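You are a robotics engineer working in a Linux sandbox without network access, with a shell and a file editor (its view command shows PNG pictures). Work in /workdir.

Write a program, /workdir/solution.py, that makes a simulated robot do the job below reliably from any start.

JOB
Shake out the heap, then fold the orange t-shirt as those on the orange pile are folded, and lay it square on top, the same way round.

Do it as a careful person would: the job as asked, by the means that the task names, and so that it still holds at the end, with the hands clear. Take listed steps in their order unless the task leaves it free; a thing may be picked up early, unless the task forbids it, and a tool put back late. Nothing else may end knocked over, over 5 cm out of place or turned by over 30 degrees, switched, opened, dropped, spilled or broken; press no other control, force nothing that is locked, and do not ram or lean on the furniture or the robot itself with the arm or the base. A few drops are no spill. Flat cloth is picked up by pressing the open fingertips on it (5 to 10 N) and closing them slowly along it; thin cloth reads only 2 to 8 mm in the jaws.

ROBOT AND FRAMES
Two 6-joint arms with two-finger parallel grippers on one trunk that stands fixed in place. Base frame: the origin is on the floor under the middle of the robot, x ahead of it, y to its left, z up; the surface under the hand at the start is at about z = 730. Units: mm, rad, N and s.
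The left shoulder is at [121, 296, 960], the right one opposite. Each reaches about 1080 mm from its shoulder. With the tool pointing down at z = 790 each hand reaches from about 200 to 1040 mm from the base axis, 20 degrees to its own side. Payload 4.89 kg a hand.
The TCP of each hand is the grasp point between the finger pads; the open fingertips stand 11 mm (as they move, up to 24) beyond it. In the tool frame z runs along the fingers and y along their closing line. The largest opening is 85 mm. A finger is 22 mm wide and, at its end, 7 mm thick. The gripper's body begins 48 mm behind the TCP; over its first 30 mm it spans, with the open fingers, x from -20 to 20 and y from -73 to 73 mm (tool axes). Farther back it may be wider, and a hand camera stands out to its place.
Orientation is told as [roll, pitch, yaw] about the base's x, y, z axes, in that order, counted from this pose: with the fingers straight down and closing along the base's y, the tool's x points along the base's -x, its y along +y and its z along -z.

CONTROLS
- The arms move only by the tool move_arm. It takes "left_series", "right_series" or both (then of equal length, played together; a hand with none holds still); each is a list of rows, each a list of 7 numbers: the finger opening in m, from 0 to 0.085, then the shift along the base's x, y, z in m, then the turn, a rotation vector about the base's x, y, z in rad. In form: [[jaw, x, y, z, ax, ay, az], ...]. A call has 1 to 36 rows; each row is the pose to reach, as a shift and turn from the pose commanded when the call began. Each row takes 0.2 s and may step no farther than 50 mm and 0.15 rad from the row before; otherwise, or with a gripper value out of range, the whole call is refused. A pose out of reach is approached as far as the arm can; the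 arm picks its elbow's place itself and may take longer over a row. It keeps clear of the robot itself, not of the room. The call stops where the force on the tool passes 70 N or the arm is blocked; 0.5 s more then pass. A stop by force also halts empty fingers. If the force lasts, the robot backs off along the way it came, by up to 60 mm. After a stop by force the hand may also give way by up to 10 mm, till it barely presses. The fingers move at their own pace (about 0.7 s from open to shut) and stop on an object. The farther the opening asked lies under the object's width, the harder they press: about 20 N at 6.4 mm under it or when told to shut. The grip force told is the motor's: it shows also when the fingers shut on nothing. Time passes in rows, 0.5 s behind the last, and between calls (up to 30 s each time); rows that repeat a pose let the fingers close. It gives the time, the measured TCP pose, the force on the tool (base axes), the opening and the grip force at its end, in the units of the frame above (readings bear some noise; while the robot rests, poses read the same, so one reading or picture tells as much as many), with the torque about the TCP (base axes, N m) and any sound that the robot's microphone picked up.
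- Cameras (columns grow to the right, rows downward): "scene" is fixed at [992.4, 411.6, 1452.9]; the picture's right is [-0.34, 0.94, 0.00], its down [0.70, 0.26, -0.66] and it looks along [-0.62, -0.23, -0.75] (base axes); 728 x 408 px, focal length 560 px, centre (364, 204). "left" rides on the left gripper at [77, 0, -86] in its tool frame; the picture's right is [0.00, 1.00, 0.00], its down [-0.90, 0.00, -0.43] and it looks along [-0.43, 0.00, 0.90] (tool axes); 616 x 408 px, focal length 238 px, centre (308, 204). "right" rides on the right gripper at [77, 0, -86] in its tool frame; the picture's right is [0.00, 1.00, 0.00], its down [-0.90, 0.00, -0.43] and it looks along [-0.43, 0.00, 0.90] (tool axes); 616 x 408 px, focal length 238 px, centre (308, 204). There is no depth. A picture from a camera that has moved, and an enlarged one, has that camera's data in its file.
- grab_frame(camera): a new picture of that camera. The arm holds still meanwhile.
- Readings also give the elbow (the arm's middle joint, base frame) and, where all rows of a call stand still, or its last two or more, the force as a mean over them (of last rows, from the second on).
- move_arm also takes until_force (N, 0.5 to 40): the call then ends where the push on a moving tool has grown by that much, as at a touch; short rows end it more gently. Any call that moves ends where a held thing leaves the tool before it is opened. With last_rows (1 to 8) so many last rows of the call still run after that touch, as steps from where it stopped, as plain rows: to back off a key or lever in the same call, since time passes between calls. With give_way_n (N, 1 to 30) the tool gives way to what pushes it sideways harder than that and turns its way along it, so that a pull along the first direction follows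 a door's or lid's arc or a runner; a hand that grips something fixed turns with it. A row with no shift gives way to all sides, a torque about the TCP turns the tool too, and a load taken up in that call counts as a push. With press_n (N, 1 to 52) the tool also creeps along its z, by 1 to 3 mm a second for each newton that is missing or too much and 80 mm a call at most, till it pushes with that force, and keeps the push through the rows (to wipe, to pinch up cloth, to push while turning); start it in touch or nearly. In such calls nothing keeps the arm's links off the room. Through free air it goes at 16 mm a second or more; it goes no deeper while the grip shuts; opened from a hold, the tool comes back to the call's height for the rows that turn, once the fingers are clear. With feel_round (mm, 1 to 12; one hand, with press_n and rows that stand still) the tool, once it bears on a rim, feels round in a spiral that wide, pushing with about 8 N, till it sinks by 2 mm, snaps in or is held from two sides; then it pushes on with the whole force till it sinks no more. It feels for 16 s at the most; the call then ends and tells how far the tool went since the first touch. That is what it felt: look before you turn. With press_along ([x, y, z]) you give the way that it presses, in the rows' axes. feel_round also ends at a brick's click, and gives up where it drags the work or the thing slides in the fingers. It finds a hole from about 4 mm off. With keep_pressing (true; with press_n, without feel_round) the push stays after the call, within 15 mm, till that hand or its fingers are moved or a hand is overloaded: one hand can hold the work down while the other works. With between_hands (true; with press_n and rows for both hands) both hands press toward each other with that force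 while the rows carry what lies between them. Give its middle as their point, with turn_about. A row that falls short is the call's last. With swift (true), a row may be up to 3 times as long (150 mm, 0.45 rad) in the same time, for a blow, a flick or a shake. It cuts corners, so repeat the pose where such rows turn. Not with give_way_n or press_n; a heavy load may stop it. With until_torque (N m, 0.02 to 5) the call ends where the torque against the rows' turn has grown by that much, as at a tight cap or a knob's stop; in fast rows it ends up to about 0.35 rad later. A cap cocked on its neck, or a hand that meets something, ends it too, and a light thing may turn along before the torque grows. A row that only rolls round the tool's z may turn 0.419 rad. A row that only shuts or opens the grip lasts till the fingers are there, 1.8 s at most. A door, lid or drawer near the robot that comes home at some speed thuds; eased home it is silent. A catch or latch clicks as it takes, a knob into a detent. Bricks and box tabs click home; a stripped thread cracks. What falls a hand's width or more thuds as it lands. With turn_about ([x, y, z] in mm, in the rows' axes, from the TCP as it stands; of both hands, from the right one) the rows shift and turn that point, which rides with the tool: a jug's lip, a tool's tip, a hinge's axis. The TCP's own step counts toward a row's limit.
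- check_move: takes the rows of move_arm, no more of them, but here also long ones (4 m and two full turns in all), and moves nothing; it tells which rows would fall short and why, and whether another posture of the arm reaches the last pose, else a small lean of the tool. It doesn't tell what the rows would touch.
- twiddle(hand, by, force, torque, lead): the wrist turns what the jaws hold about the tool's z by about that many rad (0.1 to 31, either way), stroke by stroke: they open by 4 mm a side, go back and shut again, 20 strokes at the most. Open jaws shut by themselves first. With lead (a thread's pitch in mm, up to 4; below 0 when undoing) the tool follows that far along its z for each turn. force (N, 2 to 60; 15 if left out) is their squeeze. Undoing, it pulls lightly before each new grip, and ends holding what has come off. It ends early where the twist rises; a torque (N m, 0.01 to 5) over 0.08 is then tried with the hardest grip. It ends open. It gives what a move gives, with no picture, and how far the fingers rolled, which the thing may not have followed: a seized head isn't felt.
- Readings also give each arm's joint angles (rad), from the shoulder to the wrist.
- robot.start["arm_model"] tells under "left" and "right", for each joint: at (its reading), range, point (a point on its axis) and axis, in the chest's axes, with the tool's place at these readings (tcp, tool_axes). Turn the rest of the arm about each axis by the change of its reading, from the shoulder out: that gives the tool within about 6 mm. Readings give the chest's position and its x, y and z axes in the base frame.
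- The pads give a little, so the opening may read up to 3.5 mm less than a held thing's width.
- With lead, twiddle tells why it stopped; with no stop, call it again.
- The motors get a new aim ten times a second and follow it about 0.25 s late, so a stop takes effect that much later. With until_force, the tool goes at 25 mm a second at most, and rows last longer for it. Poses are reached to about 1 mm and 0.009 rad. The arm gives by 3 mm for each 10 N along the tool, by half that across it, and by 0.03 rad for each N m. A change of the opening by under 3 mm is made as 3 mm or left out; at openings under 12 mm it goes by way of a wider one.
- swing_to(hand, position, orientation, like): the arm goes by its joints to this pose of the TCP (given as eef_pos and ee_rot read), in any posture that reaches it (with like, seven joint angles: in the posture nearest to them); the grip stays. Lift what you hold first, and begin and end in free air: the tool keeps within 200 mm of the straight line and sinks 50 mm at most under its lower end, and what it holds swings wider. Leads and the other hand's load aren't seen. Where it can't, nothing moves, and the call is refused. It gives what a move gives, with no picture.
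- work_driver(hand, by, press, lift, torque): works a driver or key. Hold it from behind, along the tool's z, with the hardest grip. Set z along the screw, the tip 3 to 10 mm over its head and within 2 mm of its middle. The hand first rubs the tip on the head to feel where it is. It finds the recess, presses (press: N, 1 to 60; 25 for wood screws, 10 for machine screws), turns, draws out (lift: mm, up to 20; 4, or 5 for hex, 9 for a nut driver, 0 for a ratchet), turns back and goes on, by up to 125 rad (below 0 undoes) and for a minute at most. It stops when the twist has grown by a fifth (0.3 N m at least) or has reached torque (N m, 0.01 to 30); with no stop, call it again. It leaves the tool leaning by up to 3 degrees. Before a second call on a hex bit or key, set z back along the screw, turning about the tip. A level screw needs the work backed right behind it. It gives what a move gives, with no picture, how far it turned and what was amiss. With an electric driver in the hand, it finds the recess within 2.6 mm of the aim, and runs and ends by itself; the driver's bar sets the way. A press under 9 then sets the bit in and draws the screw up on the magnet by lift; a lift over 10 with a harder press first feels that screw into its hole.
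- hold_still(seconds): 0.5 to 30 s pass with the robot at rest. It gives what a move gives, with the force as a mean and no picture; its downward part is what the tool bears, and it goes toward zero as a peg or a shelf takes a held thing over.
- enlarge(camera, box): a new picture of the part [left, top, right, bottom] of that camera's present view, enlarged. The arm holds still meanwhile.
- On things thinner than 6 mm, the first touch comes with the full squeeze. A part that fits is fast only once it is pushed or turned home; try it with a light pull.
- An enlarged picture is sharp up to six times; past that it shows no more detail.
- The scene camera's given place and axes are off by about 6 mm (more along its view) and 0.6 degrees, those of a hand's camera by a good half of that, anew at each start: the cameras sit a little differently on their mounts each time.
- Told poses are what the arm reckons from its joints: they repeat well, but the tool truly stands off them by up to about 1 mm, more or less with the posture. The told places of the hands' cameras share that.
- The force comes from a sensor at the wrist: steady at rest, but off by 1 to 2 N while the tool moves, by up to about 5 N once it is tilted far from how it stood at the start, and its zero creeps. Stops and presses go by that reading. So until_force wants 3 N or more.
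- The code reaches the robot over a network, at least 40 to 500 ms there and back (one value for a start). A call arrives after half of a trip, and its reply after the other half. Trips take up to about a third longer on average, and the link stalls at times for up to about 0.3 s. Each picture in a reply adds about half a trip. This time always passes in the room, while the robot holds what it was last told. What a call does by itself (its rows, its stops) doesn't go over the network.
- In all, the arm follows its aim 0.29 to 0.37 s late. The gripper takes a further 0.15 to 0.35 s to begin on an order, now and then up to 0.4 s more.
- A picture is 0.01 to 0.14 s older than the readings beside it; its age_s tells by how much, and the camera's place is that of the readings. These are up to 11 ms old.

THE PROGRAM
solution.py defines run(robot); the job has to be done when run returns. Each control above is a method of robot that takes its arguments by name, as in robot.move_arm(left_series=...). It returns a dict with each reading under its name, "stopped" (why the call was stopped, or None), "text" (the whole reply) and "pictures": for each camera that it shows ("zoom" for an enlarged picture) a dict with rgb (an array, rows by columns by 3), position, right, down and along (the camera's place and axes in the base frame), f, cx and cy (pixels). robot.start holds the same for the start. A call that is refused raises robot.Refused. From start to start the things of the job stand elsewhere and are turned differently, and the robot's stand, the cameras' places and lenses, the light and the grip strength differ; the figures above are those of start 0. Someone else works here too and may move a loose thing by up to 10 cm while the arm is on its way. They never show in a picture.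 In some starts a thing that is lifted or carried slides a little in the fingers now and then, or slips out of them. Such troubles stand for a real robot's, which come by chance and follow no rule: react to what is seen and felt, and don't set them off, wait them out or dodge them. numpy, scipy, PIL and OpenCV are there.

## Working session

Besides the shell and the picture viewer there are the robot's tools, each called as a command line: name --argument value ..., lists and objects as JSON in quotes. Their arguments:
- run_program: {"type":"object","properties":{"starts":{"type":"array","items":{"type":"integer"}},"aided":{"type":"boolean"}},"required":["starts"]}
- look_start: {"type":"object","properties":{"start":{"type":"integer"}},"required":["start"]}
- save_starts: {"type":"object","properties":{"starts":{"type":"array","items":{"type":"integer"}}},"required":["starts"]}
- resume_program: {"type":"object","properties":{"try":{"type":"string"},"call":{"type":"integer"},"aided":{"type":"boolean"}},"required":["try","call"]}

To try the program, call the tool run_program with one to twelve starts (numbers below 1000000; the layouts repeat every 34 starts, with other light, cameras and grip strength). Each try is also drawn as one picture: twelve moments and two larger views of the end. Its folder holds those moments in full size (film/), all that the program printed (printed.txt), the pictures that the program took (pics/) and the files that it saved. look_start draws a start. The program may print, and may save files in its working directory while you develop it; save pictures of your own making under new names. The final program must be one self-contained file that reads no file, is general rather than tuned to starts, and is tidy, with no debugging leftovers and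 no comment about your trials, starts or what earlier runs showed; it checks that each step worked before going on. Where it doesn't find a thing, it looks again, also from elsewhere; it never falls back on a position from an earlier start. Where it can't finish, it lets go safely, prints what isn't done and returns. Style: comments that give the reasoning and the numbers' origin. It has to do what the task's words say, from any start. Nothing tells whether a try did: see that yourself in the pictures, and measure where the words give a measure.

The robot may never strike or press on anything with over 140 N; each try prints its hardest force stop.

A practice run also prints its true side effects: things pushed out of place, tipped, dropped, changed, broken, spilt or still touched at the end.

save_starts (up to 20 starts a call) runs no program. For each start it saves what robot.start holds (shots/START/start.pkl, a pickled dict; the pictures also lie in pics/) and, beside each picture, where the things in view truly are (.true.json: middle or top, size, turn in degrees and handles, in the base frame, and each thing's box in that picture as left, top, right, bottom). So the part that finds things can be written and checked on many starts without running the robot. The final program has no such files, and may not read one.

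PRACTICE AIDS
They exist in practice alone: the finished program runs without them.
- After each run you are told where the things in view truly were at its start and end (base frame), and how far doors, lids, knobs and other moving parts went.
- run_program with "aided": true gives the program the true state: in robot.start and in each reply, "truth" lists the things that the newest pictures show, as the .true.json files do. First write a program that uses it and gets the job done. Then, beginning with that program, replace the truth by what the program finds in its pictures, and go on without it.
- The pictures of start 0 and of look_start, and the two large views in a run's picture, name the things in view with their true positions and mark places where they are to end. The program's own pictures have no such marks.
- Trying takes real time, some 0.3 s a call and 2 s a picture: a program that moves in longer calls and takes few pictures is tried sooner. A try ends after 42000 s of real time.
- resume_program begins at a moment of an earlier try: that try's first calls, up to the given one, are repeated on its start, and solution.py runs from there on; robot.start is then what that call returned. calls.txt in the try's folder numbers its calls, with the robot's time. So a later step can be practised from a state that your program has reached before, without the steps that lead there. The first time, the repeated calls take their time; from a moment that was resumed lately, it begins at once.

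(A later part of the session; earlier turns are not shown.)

```bash
cd /workdir; cat dev/stages.py dev/fin.py dev/op.py dev/t1.py; sed -n 1,200p dev/fake3.py; nproc; ls runs/016_start66
```

```text
"""Per run one row: the last K looks at the lane as top views (wide pictures only)."""
import sys; sys.path.insert(0,'/workdir/dev')
import t2,glob,pickle,numpy as np,cv2
m=t2.m
def wide(d):
    out=[]
    for f in sorted(glob.glob(d+'/p[0-9][0-9].pkl')):
        p=pickle.load(open(f,'rb'))
        if p['position'][2]>1340: out.append((f[-7:-4],p))
    return out
def crop(p,name,e,S=1.0,h=5):
    im=t2.canvas(p,h); c0=int((900-(e+500))/2); im=im[125:415,c0:c0+280]
    im=cv2.resize(im,None,fx=S,fy=S,interpolation=cv2.INTER_CUBIC); cv2.putText(im,name,(3,14),0,0.5,(255,255,0),1); return im
if __name__=='__main__':
    K=int(sys.argv[1]); S=float(sys.argv[2]); rows=[]
    for d in sys.argv[3:]:
        skip=0
        if ':' in d: d,skip=d.split(':'); skip=int(skip)
        s=int(d.split('start')[1]); e=t2.job_for(s%34).pile.left_edge()
        W=wide(d); W=W[:len(W)-skip][-K:]
        ims=[crop(p,d[5:].replace('start','')+' '+n,e,S) for n,p in W]
        while len(ims)<K: ims.append(np.zeros_like(ims[0]))
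        rows.append(np.hstack(ims))
    cv2.imwrite('view/a.png',np.vstack(rows)[...,::-1])
"""Per run: last picture (close top view) and scene picture."""
import pickle,cv2,numpy as np,sys,glob
ims=[]
for d in sys.argv[1:]:
    ps=sorted(glob.glob(d+'/p[0-9][0-9].pkl'))
    a=cv2.resize(pickle.load(open(ps[-1],'rb'))['rgb'],(616,408))[:,60:556].copy()
    cv2.putText(a,d[5:],(5,20),0,0.7,(255,255,0),2)
    try:
        s=pickle.load(open(d+'/scene.pkl','rb'))['rgb']
        b=cv2.resize(s[120:408,0:350],(496,408),interpolation=cv2.INTER_CUBIC)
    except Exception: b=np.zeros_like(a)
    ims.append(np.hstack([a,b]))
while len(ims)%2: ims.append(np.zeros_like(ims[0]))
cv2.imwrite('view/a.png',np.vstack([np.hstack(ims[i:i+2]) for i in range(0,len(ims),2)])[...,::-1])
import sys,re
for d in sys.argv[1:]:
    print('==',d); cur=''
    for l in open(d+'/log.txt'):
        w=l.split()
        if not w: continue
        if w[0] in('ONE','TWO','HEM','CREASE','SIDE','HALF','PACK','ROUND','SETBACK','SHORT','FINAL'):
            if cur: print(cur)
            cur='%-7s'%w[0]+(' '.join(w[1:])[:110] if w[0] in('ROUND','SETBACK','SHORT','FINAL') else '')
        elif w[0]=='call' and cur:
            o=re.findall(r'([lr]) \[[^]]*, ([\d.]+)\] o=([\d.]+)',l)
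            if o and all(float(x[2])<25 for x in o): cur+=' #%s('%w[1]+' '.join('%s%s'%(x[0],x[2]) for x in o)+' z%d'%(float(o[0][1])-730)+')'
    print(cur)
import sys; sys.path.insert(0,'/workdir/dev')
import fake3 as F, os, time, numpy as np, traceback
m=F.load()
def trial(start,flip,face,verbose=False):
    os.makedirs('/tmp/fk%d'%os.getpid(),exist_ok=True); os.chdir('/tmp/fk%d'%os.getpid())
    if os.path.exists('log.txt'): os.remove('log.txt')
    r=F.Fake(start,m); job=m.Job(r); out=[]
    def stage(tag,f,*a):
        r.tag=tag; r.maxlean=0; t=time.process_time(); c=r.s['clock']; res=f(*a)
        out.append('%s %.0fs cpu%.1f l%.1f'%(tag,r.s['clock']-c,time.process_time()-t,r.maxlean)); return res
    try:
        stage('survey',job.survey)
        sh=stage('look',job.look)
        stage('one',job.lay_by_one,sh,None)
        p=r.released['left']; d=m.unit([-390,-380])
        r.put([(0,10),(300,70),(400,60),(490,5),(420,-40),(330,-70),(0,-10)],p,d)
        sh=job.look(); tips=job.two_corners(sh,'one',0)
        ok=stage('two',job.lay_by_corners,sh,tips)
        assert ok,'two'
        mid=(r.released['left']+r.released['right'])/2
        # sleeves state: hem far
        r.put([(0,150),(253,156),(300,230),(335,235),(345,0),(335,-235),(300,-230),(253,-156),(0,-150)],mid+[335,0],(-1,0),face)
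        sh=job.look(); corners,up=stage('hemfind',sh.hem)
        assert stage('hem',job.lay_by_hem,sh,corners,up),'hem'
        mid=(r.released['left']+r.released['right'])/2
        u=(-1,0) if mid[0]>600 else (1,0)
        r.put(F.TEE,mid,u,True)
        res=stage('flat',job.shake_out,'hem')
        way=stage('crease',job.fold_first_side,*res)
        L,R=r.released['left'],r.released['right']
        s=way[0]  # free side lies toward -way
        # face down, collar +y; local b = across(up) = -x
        poly=[(0,-78*s),(400,-88*s),(427,-48*s),(417,0),(427,48*s),(386,130*s),(325,238*s),(245,195*s),(253,156*s),(0,156*s)]
        o=R+[-s*78,-8]
        r.put(poly,o,(0,1))
        strip=[(0,-78*s),(400,-88*s),(427,-48*s),(417,0),(427,48*s),(400,92*s),(0,82*s)]
        lg=job.hands.let_go
        def let_go(*a):
            lg(*a); r.put(strip,o+[-s*18,0],(0,1))
        job.hands.let_go=let_go
        sh=stage('side',job.fold_second_side,way)
        job.hands.let_go=lg
        stage('half',job.fold_in_half,sh)
        mid=(r.released['left']+r.released['right'])/2
        r.put([(0,90),(195,92),(213,48),(213,-48),(195,-92),(0,-90)],mid-[0,190],(0,1),False,14)
        stage('stack',job.stack)
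        rel=r.released
        out.append('rel %s'%np.round((rel['left']+rel['right'])/2-job.pile.middle))
    except Exception as e:
        out.append('FAIL '+r.tag+' '+repr(e)); 
        if not isinstance(e,(m.Setback,)): traceback.print_exc()
    print(start,'face',face,'| '.join(out),'T',round(r.s['clock']))
    if verbose: os.system('grep -v "  call" log.txt | sed "s/np.float64//g" | cut -c1-260')
if __name__=='__main__':
    for s in map(int,sys.argv[2:]):
        for face in (True,False): trial(s,0,face,sys.argv[1]=='v')
"""Stand-in robot with a crude renderer: checks rows for legality, reach and arm clearance."""
import sys, pickle, json, os, math, time, numpy as np, importlib.util, copy, cv2
from scipy.spatial.transform import Rotation as Rot
sys.path.insert(0,'/workdir/dev')
import lay
def load(f='/workdir/solution.py'):
    spec=importlib.util.spec_from_file_location('sol',f); m=importlib.util.module_from_spec(spec); spec.loader.exec_module(m); return m
TEE=[(0,156),(253,156),(245,195),(325,238),(386,130),(427,48),(419,25),(417,0),(419,-25),(427,-48),(386,-130),(325,-238),(245,-195),(253,-156),(0,-156)]
def place(poly,o,u):
    u=np.array(u,float); u/=np.linalg.norm(u); v=np.array([-u[1],u[0]])
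    return np.array([np.array(o)+a*u+b*v for a,b in poly])
PRINT=[(260,45),(330,45),(330,-45),(260,-45)]
class Fake:
    class Refused(Exception): pass
    def __init__(self, start, sol):
        self.start = pickle.load(open(f'/workdir/shots/{start}/start.pkl','rb'))
        self.T=lay.things(start)
        heap=[t for t in self.T if t['name']=='orange t-shirt'][0]
        self.x0=220+50*round((heap['centre'][0]-655)/50)
        self.shirt=[(np.array(heap['corners'])[:,:2],10,(220,120,60))]
        self.s={k:copy.deepcopy(v) for k,v in self.start.items() if k!='pictures'}
        self.sol=sol; self.n=0; self.tag=''; self.released=None; self.problems=[]; self.verbose=True
    def reply(self, **kw):
        r=copy.deepcopy(self.s); r['pictures']={}; r['stopped']=None; r.update(kw); return r
    def move_arm(self, left_series=None, right_series=None, swift=False, **kw):
        self.n+=1
        S={'left':left_series,'right':right_series}; n=len(left_series or right_series)
        assert 1<=n<=36
        if left_series and right_series: assert len(left_series)==len(right_series)
        p0={h:np.array(self.s[h+'_eef_pos']) for h in S}; r0={h:Rot.from_euler('xyz',self.s[h+'_ee_rot']) for h in S}
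        pp={h:np.zeros(3) for h in S}; pr={h:Rot.identity() for h in S}; prev={}; msgs=[]
        rel={}
        for i in range(n):
            A={}
            for h,ser in S.items():
                if ser:
                    row=ser[i]; assert 0<=row[0]<=0.085+1e-9,row
                    p=np.array(row[1:4])*1000; r=Rot.from_rotvec(row[4:])
                    assert np.linalg.norm(p-pp[h])<=(150 if swift else 50),('step',np.linalg.norm(p-pp[h]))
                    assert (r*pr[h].inv()).magnitude()<=(0.45 if swift else 0.15),('turn',(r*pr[h].inv()).magnitude())
                    pp[h],pr[h]=p,r
                R=pr[h]*r0[h]; tip=p0[h]+pp[h]-24*R.apply([0,0,1.]); a=A[h]=self.sol.Arm(h,tip,R)
                if ser and i==0 and self.s[h+'_opening']==4 and ser[0][0]>0.01: rel[h]=tip[:2]
                if ser and (a.room<-8 or abs(a.roll)>2.95 or abs(a.roll-prev.get(h,a.roll))>2): msgs.append(('REACH',h,i,tip.round().tolist(),round(a.room),round(a.roll,2)))
                prev[h]=a.roll
                if ser: self.maxlean=max(getattr(self,'maxlean',0),math.acos(min(1,R.apply([0,0,1.])[2])))
            c=A['left'].clearance(A['right'])
            if c<-5:
                G=A['left'].gaps(A['right'])-np.maximum.outer(a.GAPS,a.GAPS)
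                msgs.append(('HIT',i,round(c),[int(k) for k in np.unravel_index(G.argmin(),G.shape)],A['left'].links[10,1].round().tolist(),A['right'].links[10,1].round().tolist()))
        if rel: self.released=rel
        if msgs:
            self.problems.append((self.tag,msgs))
            if self.verbose: print('   !!',self.tag,'call',self.n,len(msgs),'of',n,'rows;',msgs[0],msgs[len(msgs)//2] if len(msgs)>2 else '')
        for h,ser in S.items():
            if ser:
                if 'until_force' in kw:
                    pp[h]=np.array([0,0,772+24-p0[h][2]]) if pp[h][2]<-50 else pp[h]*0.3
                if 'press_n' in kw: pp[h]=pp[h]-[0,0,8]
                self.s[h+'_eef_pos']=list((p0[h]+pp[h]).round(1)); self.s[h+'_ee_rot']=list((pr[h]*r0[h]).as_euler('xyz')); self.s[h+'_opening']=max(ser[-1][0]*1000,4 if 'press_n' in kw or self.s[h+'_opening']==4 else 0)
        self.s['clock']+=n*0.2+0.8
        return self.reply()
    def render(self,box):
        R=Rot.from_euler('xyz',self.s['left_ee_rot']); M=R.as_matrix()@np.diag([-1,1,-1.])
        pos=np.array(self.s['left_eef_pos'])+M@[77,0,-86]
        k=616/(box[2]-box[0])
        c=dict(position=pos,right=M@[0,1,0],down=M@[-.903,0,-.43],along=M@[-.43,0,.903],f=238*k,cx=(308-box[0])*k,cy=(204-box[1])*k)
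        im=np.zeros((408,616,3),np.uint8); im[:]=(110,80,55)
        def fill(P,h,col):
            r=np.c_[P,np.full(len(P),730+h)]-pos; z=r@c['along']
            cv2.fillPoly(im,[(np.c_[c['cx']-.5+c['f']*(r@c['right'])/z,c['cy']-.5+c['f']*(r@c['down'])/z]*16).round().astype(np.int32)],col,cv2.LINE_AA,4)
        pile=sorted([t for t in self.T if t['name'].startswith('folded')],key=lambda t:t['centre'][2])
        yr=pile[0]['centre'][1]-150
        fill(np.array([(self.x0,yr),(self.x0+900,yr),(self.x0+900,1100),(self.x0,1100)]),0,(150,150,150))
        for t in self.T:
            if t['name']=='caddy': fill(lay.corners(t),20,(20,20,20))
        for t in pile: fill(lay.corners(dict(t,size=[180,215])),t['centre'][2]-730+8,(220,120,60))
        a=math.radians(t['yaw']+90); fill(place([(-60,45),(10,45),(10,-45),(-60,-45)],t['centre'][:2],(math.cos(a),math.sin(a))),42,(235,235,230))
        for P,h,col in self.shirt: fill(np.array(P),h,col)
        c['rgb']=im
        return c
    def grab_frame(self, camera):
        self.n+=1
        return self.reply(pictures={camera:None})
    def enlarge(self,camera,box):
        self.n+=1
        return self.reply(pictures={'zoom':self.render(box)})
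    def put(self,poly,o,u,face=False,h=5):
        self.shirt=[(place(poly,o,u),h,(220,120,60))]+([(place(PRINT,o,u),h,(235,235,230))] if face else [])
2
calls.txt
film
film.png
log.txt
p01.pkl
p02.pkl
p03.pkl
p04.pkl
p05.pkl
p06.pkl
p07.pkl
p08.pkl
p09.pkl
p10.pkl
p11.pkl
p12.pkl
p13.pkl
p14.pkl
pics
printed.txt
scene.pkl
solution.py
```

```bash
cd /workdir; cat runs/016_start66/log.txt | cut -c1-220; cat runs/016_start66/printed.txt
```

```text
  call 1 t=2.1 dt=2.1 real 4  l [460.0, 357.0, 1238.0] o=85.2 r [349.0, -319.0, 979.0] o=40.3
picture 1 [([[647.0, 250.0, 731.0], [641.0, 305.0, 732.0], [646.0, 410.0, 731.0], [715.0, 267.0, 733.0]], [649.0, 327.0, 782.0], 0.18, 844.0)]
  call 3 t=5.1 dt=3.0 real 6  l [460.0, 403.0, 1238.0] o=85.2 r [349.0, -320.0, 980.0] o=40.3
picture 2 [([[647.0, 250.0, 731.0], [641.0, 305.0, 732.0], [646.0, 410.0, 731.0], [715.0, 267.0, 733.0]], [649.0, 327.0, 782.0], 0.18, 844.0)]
camera error [0.7, -0.7] 80.6
  call 5 t=7.0 dt=1.9 real 5  l [600.0, 283.0, 1238.0] o=85.2 r [350.0, -320.0, 980.0] o=40.3
picture 3 [([[647.0, 250.0, 731.0], [641.0, 305.0, 732.0], [646.0, 410.0, 731.0], [715.0, 267.0, 733.0]], [649.0, 327.0, 782.0], 0.18, 844.0)]
pile? [568.4, -78.5] [1.0, -0.3] 221.2 193.7 90.9 [519.6, -71.7] 4136
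  call 7 t=9.4 dt=2.4 real 4  l [568.0, -56.0, 1137.0] o=85.2 r [350.0, -320.0, 980.0] o=40.3
picture 4 [([[647.0, 250.0, 731.0], [641.0, 305.0, 732.0], [646.0, 410.0, 731.0], [715.0, 267.0, 733.0]], [649.0, 327.0, 782.0], 0.18, 844.0)]
pile? [569.2, -88.6] [1.0, -0.3] 218.5 180.0 91.6 [521.7, -73.4] 5136
  call 9 t=11.4 dt=2.0 real 4  l [569.0, -88.0, 855.0] o=0.0
  call 10 t=15.9 dt=4.5 real 12 stopped in row 9 (left hand): the force on the tool changed by as much as was asked; the c l [569.0, -89.0, 771.0] o=0.0
  call 11 t=17.1 dt=1.2 real 4  l [569.0, -89.0, 855.0] o=40.1
survey 219.0 -257.0 Pile(middle=array([569.24530029, -88.64151001]), axis=array([ 0.96152395, -0.27472114]), length=np.float64(218.48024838986788), width=np.float64(180.01929124822306), height=np.float64(41.1001079999190
  call 12 t=19.9 dt=2.8 real 5  l [550.0, 435.0, 1237.0] o=85.2 r [349.0, -320.0, 980.0] o=40.3
picture 5 [([[647.0, 250.0, 731.0], [641.0, 305.0, 732.0], [646.0, 410.0, 731.0], [715.0, 267.0, 733.0]], [649.0, 327.0, 782.0], 0.18, 844.0)]
look: area 25920.0 print 0 wall 547.9
ONE {'left': array([637.33480989, 408.02214842])}
  call 14 t=23.9 dt=4.0 real 37  l [638.0, 408.0, 740.0] o=40.3
  call 15 t=26.2 dt=2.3 real 75  l [638.0, 408.0, 735.0] o=2.9
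  call 16 t=33.6 dt=7.4 real 186  l [719.0, 427.0, 741.0] o=2.9 r [350.0, -320.0, 980.0] o=40.3
  call 17 t=35.5 dt=1.9 real 31  l [719.0, 428.0, 797.0] o=29.5
  call 18 t=38.1 dt=2.6 real 5  l [548.0, 435.0, 1235.0] o=85.2 r [350.0, -320.0, 980.0] o=40.3
picture 6 [([[429.0, 113.0, 734.0], [554.0, 241.0, 731.0], [727.0, 425.0, 731.0], [394.0, 132.0, 752.0]], [528.0, 348.0, 734.0], 0.46, 767.0)]
look: area 65584.0 print 2752 wall 547.9
TWO [724.0, 436.0] [428.0, 84.0]
  call 20 t=42.2 dt=4.1 real 29  l [718.0, 427.0, 737.0] o=40.8 r [434.0, 91.0, 740.0] o=40.1
  call 21 t=44.7 dt=2.5 real 71  l [719.0, 427.0, 735.0] o=3.1 r [435.0, 93.0, 735.0] o=1.9
  call 22 t=47.5 dt=2.8 real 70  l [639.0, 434.0, 1111.0] o=3.1 r [640.0, 10.0, 1111.0] o=1.9
  call 23 t=51.6 dt=4.1 real 86 stopped in row 9 (right hand): the force on the tool changed by as much as was asked; the  r [639.0, -66.0, 1112.0] o=1.9
taut 483.8
  call 24 t=54.4 dt=2.8 real 54  l [719.0, 464.0, 1102.0] o=3.1 r [720.0, -19.0, 1106.0] o=1.9
  call 25 t=57.4 dt=3.0 real 65  l [344.0, 465.0, 740.0] o=3.1 r [345.0, -19.0, 743.0] o=1.9
  call 26 t=59.8 dt=2.4 real 42  l [294.0, 465.0, 794.0] o=30.0 r [295.0, -19.0, 798.0] o=30.0
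  call 27 t=62.5 dt=2.7 real 6  l [548.0, 436.0, 1234.0] o=85.2 r [350.0, -320.0, 980.0] o=40.1
picture 7 [([[378.0, -27.0, 732.0], [527.0, 183.0, 737.0], [353.0, 444.0, 735.0], [566.0, 115.0, 733.0]], [469.0, 345.0, 732.0], 0.51, 763.0)]
look: area 74392.0 print 0 wall 547.9
TWO [564.0, 110.0] [322.0, 450.0]
  call 29 t=65.0 dt=2.5 real 10  l [328.0, 443.0, 738.0] o=40.3 r [555.0, 115.0, 740.0] o=40.1
  call 30 t=67.5 dt=2.5 real 55  l [328.0, 442.0, 734.0] o=3.1 r [555.0, 116.0, 732.0] o=2.4
  call 31 t=70.7 dt=3.2 real 79  l [639.0, 414.0, 1113.0] o=3.1 r [641.0, 31.0, 1112.0] o=2.4
  call 32 t=73.8 dt=3.1 real 77 stopped in row 6 (right hand): the force on the tool changed by as much as was asked; the  r [640.0, -19.0, 1111.0] o=2.4
taut 416.6
  call 33 t=76.5 dt=2.7 real 70  l [720.0, 430.0, 1104.0] o=3.1 r [720.0, 15.0, 1107.0] o=2.4
  call 34 t=79.5 dt=3.0 real 70  l [344.0, 430.0, 741.0] o=3.1 r [345.0, 14.0, 744.0] o=2.4
  call 35 t=82.0 dt=2.5 real 46  l [294.0, 430.0, 796.0] o=30.5 r [295.0, 14.0, 799.0] o=30.5
  call 36 t=84.1 dt=2.1 real 5  l [548.0, 435.0, 1236.0] o=85.2 r [349.0, -320.0, 981.0] o=39.6
picture 8 [([[640.0, 96.0, 737.0], [587.0, 406.0, 732.0], [354.0, 423.0, 740.0], [351.0, 18.0, 751.0]], [393.0, 260.0, 748.0], 0.66, 769.0)]
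look: area 99120.0 print 1316 wall 547.9
hem [640.0, 98.0] [586.0, 406.0] collar [310.5, 169.2] misfit 6.5 length 313.6 True
HEM
  call 38 t=87.0 dt=2.9 real 10  l [579.0, 396.0, 738.0] o=37.9 r [630.0, 106.0, 741.0] o=39.6
  call 39 t=89.3 dt=2.3 real 99  l [580.0, 394.0, 732.0] o=3.1 r [630.0, 107.0, 733.0] o=2.4
  call 40 t=94.1 dt=4.8 real 84  l [288.0, 382.0, 1188.0] o=3.1 r [291.0, 83.0, 1189.0] o=2.4
  call 41 t=97.7 dt=3.6 real 64  l [746.0, 382.0, 741.0] o=3.1 r [748.0, 84.0, 742.0] o=2.4
  call 42 t=100.7 dt=3.0 real 34  l [796.0, 382.0, 795.0] o=30.0 r [796.0, 83.0, 794.0] o=30.5
  call 43 t=103.9 dt=3.2 real 6  l [549.0, 437.0, 1235.0] o=85.2 r [352.0, -322.0, 977.0] o=40.3
picture 9 [([[765.0, 87.0, 741.0], [773.0, 376.0, 732.0], [451.0, 407.0, 734.0], [431.0, 65.0, 731.0]], [352.0, 255.0, 732.0], 0.94, 764.0)]
look: area 140460.0 print 5332 wall 547.9
hem [768.0, 82.0] [778.0, 378.0] collar [342.1, 255.8] misfit 1.0 length 431.6 True
CREASE {'left': array([374.99316744, 163.69960273]), 'right': array([758.11185398, 147.44597451])} {'left': (np.float64(-0.0015926535897934357), np.float64(-1.1102230246251565e-16)), 'right': (np.float64(-0.0337709396049
  call 45 t=108.3 dt=4.4 real 31  l [374.0, 165.0, 737.0] o=34.1 r [758.0, 146.0, 736.0] o=33.6
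  call 46 t=114.9 dt=6.6 real 139  l [375.0, 164.0, 733.0] o=4.1 r [759.0, 146.0, 733.0] o=2.9
  call 47 t=119.5 dt=4.6 real 87  l [305.0, 455.0, 1092.0] o=4.1 r [304.0, 62.0, 1091.0] o=2.4
  call 48 t=122.8 dt=3.3 real 65  l [700.0, 454.0, 740.0] o=4.1 r [699.0, 61.0, 739.0] o=2.4
  call 49 t=125.1 dt=2.3 real 30  l [749.0, 455.0, 795.0] o=30.0 r [749.0, 61.0, 794.0] o=30.5
  call 50 t=128.3 dt=3.2 real 8  l [549.0, 435.0, 1234.0] o=84.7 r [349.0, -320.0, 975.0] o=40.3
picture 10 [([[643.0, 54.0, 748.0], [468.0, 57.0, 740.0], [386.0, 385.0, 738.0], [565.0, 399.0, 740.0]], [623.0, 478.0, 732.0], 0.75, 753.0)]
look: area 111536.0 print 0 wall 547.9
side: length 440.6 crease -3.2 1.1 out hem 70.5 out sleeve 153.8
SIDE {'right': array([474.90428323,  66.87060243]), 'left': array([384.92246106, 369.82852413])} {'right': array([590.64677548,  64.67423612]), 'left': array([665.73866966, 364.49966652])}
  call 52 t=130.9 dt=2.6 real 11  l [384.0, 370.0, 737.0] o=36.0 r [474.0, 67.0, 736.0] o=36.5
  call 53 t=133.2 dt=2.3 real 90  r [475.0, 67.0, 733.0] o=2.4 l [385.0, 370.0, 732.0] o=1.9
  call 54 t=137.0 dt=3.8 real 200  l [665.0, 364.0, 739.0] o=1.9 r [590.0, 64.0, 739.0] o=2.4
  call 55 t=139.2 dt=2.2 real 93  l [690.0, 364.0, 795.0] o=30.0 r [615.0, 64.0, 794.0] o=30.0
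  call 56 t=141.3 dt=2.1 real 10  l [548.0, 435.0, 1235.0] o=85.2 r [349.0, -320.0, 977.0] o=40.3
picture 11 [([[630.0, 53.0, 748.0], [592.0, 56.0, 747.0], [672.0, 376.0, 748.0], [562.0, 395.0, 741.0]], [617.0, 474.0, 732.0], 0.49, 755.0)]
look: area 73948.0 print 0 wall 547.9
side: length 441.4 crease -3.1 0.8 out hem -0.2 out sleeve -2.8
HALF 443.4 178.7 0.9 {'left': array([675.85983126,  57.83694388]), 'right': array([538.75985373,  57.79603389])} {'left': (np.float64(-0.045423141868500494), np.float64(-0.20000000000000007)), 'right': (np.float64(-0.045
  call 58 t=144.1 dt=2.8 real 13  l [676.0, 57.0, 746.0] o=40.3 r [536.0, 57.0, 745.0] o=40.3
  call 59 t=147.1 dt=3.0 real 163  l [674.0, 58.0, 735.0] o=3.1 r [539.0, 57.0, 734.0] o=1.9
travel 405.8 pull 10
  call 60 t=151.6 dt=4.5 real 224  l [691.0, 453.0, 751.0] o=3.1 r [557.0, 453.0, 752.0] o=1.9
  call 61 t=153.8 dt=2.2 real 105  l [692.0, 478.0, 805.0] o=30.5 r [558.0, 478.0, 807.0] o=30.0
  call 62 t=157.1 dt=3.3 real 14  l [568.0, -66.0, 1134.0] o=85.2 r [350.0, -320.0, 978.0] o=40.8
picture 12 [([[653.0, 485.0, 734.0], [612.0, 470.0, 734.0], [684.0, 369.0, 746.0], [570.0, 381.0, 737.0]], [622.0, 462.0, 732.0], 0.25, 767.0)]
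pile? [569.7, -89.0] [1.0, -0.3] 219.1 179.4 91.0 [520.5, -73.7] 4380
  call 64 t=160.3 dt=3.2 real 7  l [548.0, 435.0, 1234.0] o=85.2 r [350.0, -321.0, 978.0] o=40.8
picture 13 [([[653.0, 485.0, 734.0], [612.0, 470.0, 734.0], [684.0, 369.0, 746.0], [570.0, 381.0, 737.0]], [622.0, 462.0, 732.0], 0.25, 767.0)]
look: area 36000.0 print 0 wall 547.9
PACK 219.0 177.6 0.9
  call 66 t=164.1 dt=3.8 real 49  l [699.0, 281.0, 755.0] o=43.9 r [560.0, 273.0, 756.0] o=43.9
  call 67 t=167.7 dt=3.6 real 144  l [697.0, 281.0, 741.0] o=5.5 r [563.0, 273.0, 743.0] o=6.0
  call 68 t=174.1 dt=6.4 real 235  l [723.0, -59.0, 1037.0] o=5.3 r [685.0, -194.0, 1037.0] o=5.5
  call 69 t=178.3 dt=4.2 real 187  l [495.0, 4.0, 787.0] o=5.3 r [458.0, -130.0, 786.0] o=5.5
  call 70 t=181.5 dt=3.2 real 106  l [446.0, 18.0, 840.0] o=30.0 r [409.0, -117.0, 839.0] o=29.5
  call 71 t=183.7 dt=2.2 real 4  l [569.0, -66.0, 1135.0] o=85.2 r [350.0, -320.0, 977.0] o=39.6
picture 14 [([[645.0, -40.0, 778.0], [610.0, -173.0, 775.0], [610.0, -73.0, 786.0], [603.0, -133.0, 793.0]], [663.0, -110.0, 773.0], 0.29, 810.0)]
FINAL overhang far, near, left, right [-0.6, 10.2, 17.1, 14.4] print shift 6.4 0.7 5196
```

```bash
cd /workdir; python3 dev/fin.py runs/016_start*; cp view/a.png view/f.png; python3 dev/stages.py 5 1.0 runs/016_start*; python3 dev/op.py runs/016_start*
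```

```text
== runs/016_start37
ONE     #15(l2.0 z4)
TWO     #21(l3.2 r2.4 z4) #22(l3.2 r2.4 z382) #23(r2.4 z381) #24(l3.2 r2.4 z371) #25(l3.2 r2.4 z10)
HEM     #30(l2.4 r2.4 z3) #31(l2.4 r2.4 z459) #32(l2.4 r2.4 z10)
CREASE  #37(l3.6 r2.0 z2) #38(l3.2 r2.0 z362) #39(l3.2 r2.0 z10)
SIDE    #44(r2.8 l2.4 z2) #45(l2.4 r2.8 z10)
HALF    #50(l3.2 r2.0 z4) #51(l3.2 r2.0 z21)
PACK    #58(l3.2 r4.0 z7) #59(l3.2 r3.2 z303) #60(l3.2 r3.6 z56)
FINAL  overhang far, near, left, right [21.0, 19.0, 5.0, 23.0] print shift 9.3 10.4 5596
== runs/016_start38
ONE     #15(l2.9 z6)
TWO     #21(l3.6 r2.5 z5) #22(l3.6 r2.2 z382) #23(r2.2 z381) #24(l3.6 r2.2 z372) #25(l3.6 r2.2 z10)
TWO     #30(l3.2 r2.5 z4) #31(l2.9 r2.5 z382) #32(r2.5 z382) #33(l2.9 r2.5 z372) #34(l2.9 r2.5 z11)
HEM     #39(l2.5 r3.2 z3) #40(l2.5 r2.9 z460) #41(l2.5 r2.9 z11)
HEM     #46(l3.2 r3.2 z4) #47(l3.2 r3.2 z460) #48(l3.2 r3.2 z11)
CREASE  #53(l3.2 r2.9 z3) #54(l3.2 r2.5 z363) #55(l3.2 r2.5 z11)
SIDE    #60(r3.2 l2.2 z2) #61(l2.2 r3.2 z10)
HALF    #66(l3.6 r5.0 z6) #67(l3.6 r5.0 z21)
PACK    #74(l5.0 r3.2 z12) #75(l4.0 r3.2 z323) #76(l4.3 r3.2 z58)
FINAL  overhang far, near, left, right [-3.6, 11.3, 28.7, 32.8] print shift -2.9 3.9 6456
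ROUND  the shirt does not lie square on the pile
SETBACKTraceback (most recent call last):
== runs/016_start45
ONE     #15(l3.1 z6)
TWO     #25(l4.1 r2.7 z5) #26(l3.7 r2.7 z382) #27(r2.7 z382) #28(l3.7 r2.7 z371) #29(l3.7 r2.7 z10)
TWO     #34(l3.1 r2.4 z4) #35(l3.1 r2.4 z383) #36(r2.4 z381) #37(l3.1 r2.4 z372) #38(l3.1 r2.4 z11)
HEM     #43(l3.7 r2.4 z2) #44(l3.7 r2.4 z460) #45(l3.1 r2.4 z10)
HEM     #62(l4.1 r4.4 z3) #63(l3.7 r4.4 z460) #64(l3.7 r4.4 z11)
HEM     #69(l4.1 r3.7 z3) #70(l3.7 r3.1 z458) #71(l3.7 r3.1 z9)
CREASE  #76(l3.1 r4.4 z2) #77(l3.1 r3.7 z363) #78(l3.1 r4.4 z11)
ROUND  the first fold is not straight
ONE     #98(l2.0 z4)
TWO     #104(l2.7 r2.7 z3) #105(l2.7 r2.4 z382) #106(r2.4 z381) #107(l2.7 r2.4 z372) #108(l2.7 r2.4 z10)
TWO     #113(l2.7 r2.7 z2) #114(l2.7 r2.4 z381) #115(r2.7 z382) #116(l2.7 r2.7 z371) #117(l2.7 r2.7 z9)
HEM     #122(l2.7 r3.1 z3) #123(l2.7 r3.1 z459) #124(l2.7 r3.1 z10)
CREASE  #129(l3.1 r4.8 z3) #130(l3.1 r2.4 z362) #131(l2.7 r2.4 z10)
SIDE    #136(r5.1 l2.4 z5) #137(l2.4 r4.8 z9)
HALF    #142(l2.7 r2.7 z9) #143(l2.7 r2.7 z23)
PACK    #158(l4.4 r4.1 z8) #159(l2.0 r3.7 z291) #160(l2.0 r3.7 z55)
FINAL  overhang far, near, left, right [25.7, 5.5, 26.6, 28.7] print shift 46.8 9.0 6112
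ROUND  the shirt does not lie square on the pile
SETBACKTraceback (most recent call last):
== runs/016_start53
ONE     #15(l1.6 z5)
TWO     #21(l3.7 r2.5 z4) #22(l3.7 r2.5 z382) #23(r2.5 z381) #24(l3.7 r2.5 z373) #25(l3.1 r2.5 z10)
TWO     #30(l2.8 r2.5 z2) #31(l2.5 r2.5 z383) #32(r2.5 z381) #33(l2.5 r2.5 z373) #34(l2.5 r2.5 z11)
HEM     #39(l2.8 r2.8 z2) #40(l2.8 r2.8 z459) #41(l2.8 r2.8 z10)
HEM     #46(l3.1 r2.5 z4) #47(l2.8 r2.5 z460) #48(l2.8 r2.5 z11)
CREASE  #53(l2.8 r3.1 z2) #54(l2.8 r2.8 z364) #55(l2.8 r2.8 z12)
SIDE    #60(r2.5 l1.9 z3) #61(l1.9 r2.5 z10)
HALF    #66(l3.1 r1.9 z5) #67(l3.1 r1.9 z22)
PACK    #74(l0.0 r1.6 z5) #76(l0.0 z15) #78(l0.0 z19)
ROUND  the fingers shut on nothing
ONE     #86(l1.9 z4)
TWO     #92(l2.8 r1.9 z3) #93(l2.8 r1.9 z383) #94(r1.9 z382) #95(l2.8 r1.9 z372) #96(l2.8 r1.9 z10)
HEM     #101(l3.1 r2.5 z2) #102(l3.1 r2.5 z459) #103(l3.1 r2.5 z10)
CREASE  #108(l2.5 r5.3 z2) #109(l2.5 r4.3 z363) #110(l2.5 r4.7 z10)
SIDE    #115(r3.1 l2.8 z6) #116(l2.8 r3.1 z10)
HALF    #121(l2.5 r2.8 z7) #122(l2.5 r2.8 z22)
PACK    #129(l1.9 r4.0 z9) #130(l1.9 r3.1 z323) #131(l1.9 r3.7 z55)
FINAL  overhang far, near, left, right [13.9, 6.7, 31.6, 25.5] print shift 30.2 3.7 6728
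ROUND  the shirt does not lie square on the pile
SETBACKTraceback (most recent call last):
== runs/016_start59
ONE     #15(l3.6 z5)
ONE     #21(l3.6 z4)
TWO     #27(l4.0 r2.8 z3) #28(l3.6 r2.8 z382) #29(r2.8 z381) #30(l3.6 r2.8 z371) #31(l3.6 r2.8 z10)
TWO     #36(l3.2 r2.4 z4) #37(l2.8 r2.4 z382) #38(r2.4 z381) #39(l2.8 r2.4 z372) #40(l2.8 r2.4 z10)
HEM     #45(l2.4 r2.8 z2) #46(l2.4 r2.8 z459) #47(l2.4 r2.8 z9)
HEM     #52(l3.2 r2.4 z3) #53(l3.2 r2.4 z459) #54(l3.2 r2.4 z11)
CREASE  #59(l3.2 r4.4 z2) #60(l3.2 r2.4 z363) #61(l3.2 r2.4 z10)
SIDE    #66(r2.8 l2.4 z2) #67(l2.4 r2.4 z10)
HALF    #72(l3.2 r2.4 z4) #73(l2.8 r2.4 z20)
PACK    #80(l5.6 r4.8 z11) #81(l4.4 r4.0 z303) #82(l4.8 r4.0 z54)
FINAL  overhang far, near, left, right [-1.2, 11.3, 10.3, 14.4] print shift 3.3 -4.6 6656
== runs/016_start66
ONE     #15(l2.9 z5)
TWO     #21(l3.1 r1.9 z5) #22(l3.1 r1.9 z381) #23(r1.9 z382) #24(l3.1 r1.9 z372) #25(l3.1 r1.9 z10)
TWO     #30(l3.1 r2.4 z4) #31(l3.1 r2.4 z383) #32(r2.4 z381) #33(l3.1 r2.4 z374) #34(l3.1 r2.4 z11)
HEM     #39(l3.1 r2.4 z2) #40(l3.1 r2.4 z458) #41(l3.1 r2.4 z11)
CREASE  #46(l4.1 r2.9 z3) #47(l4.1 r2.4 z362) #48(l4.1 r2.4 z10)
SIDE    #53(r2.4 l1.9 z3) #54(l1.9 r2.4 z9)
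HALF    #59(l3.1 r1.9 z5) #60(l3.1 r1.9 z21)
PACK    #67(l5.5 r6.0 z11) #68(l5.3 r5.5 z307) #69(l5.3 r5.5 z57)
FINAL  overhang far, near, left, right [-0.6, 10.2, 17.1, 14.4] print shift 6.4 0.7 5196
```

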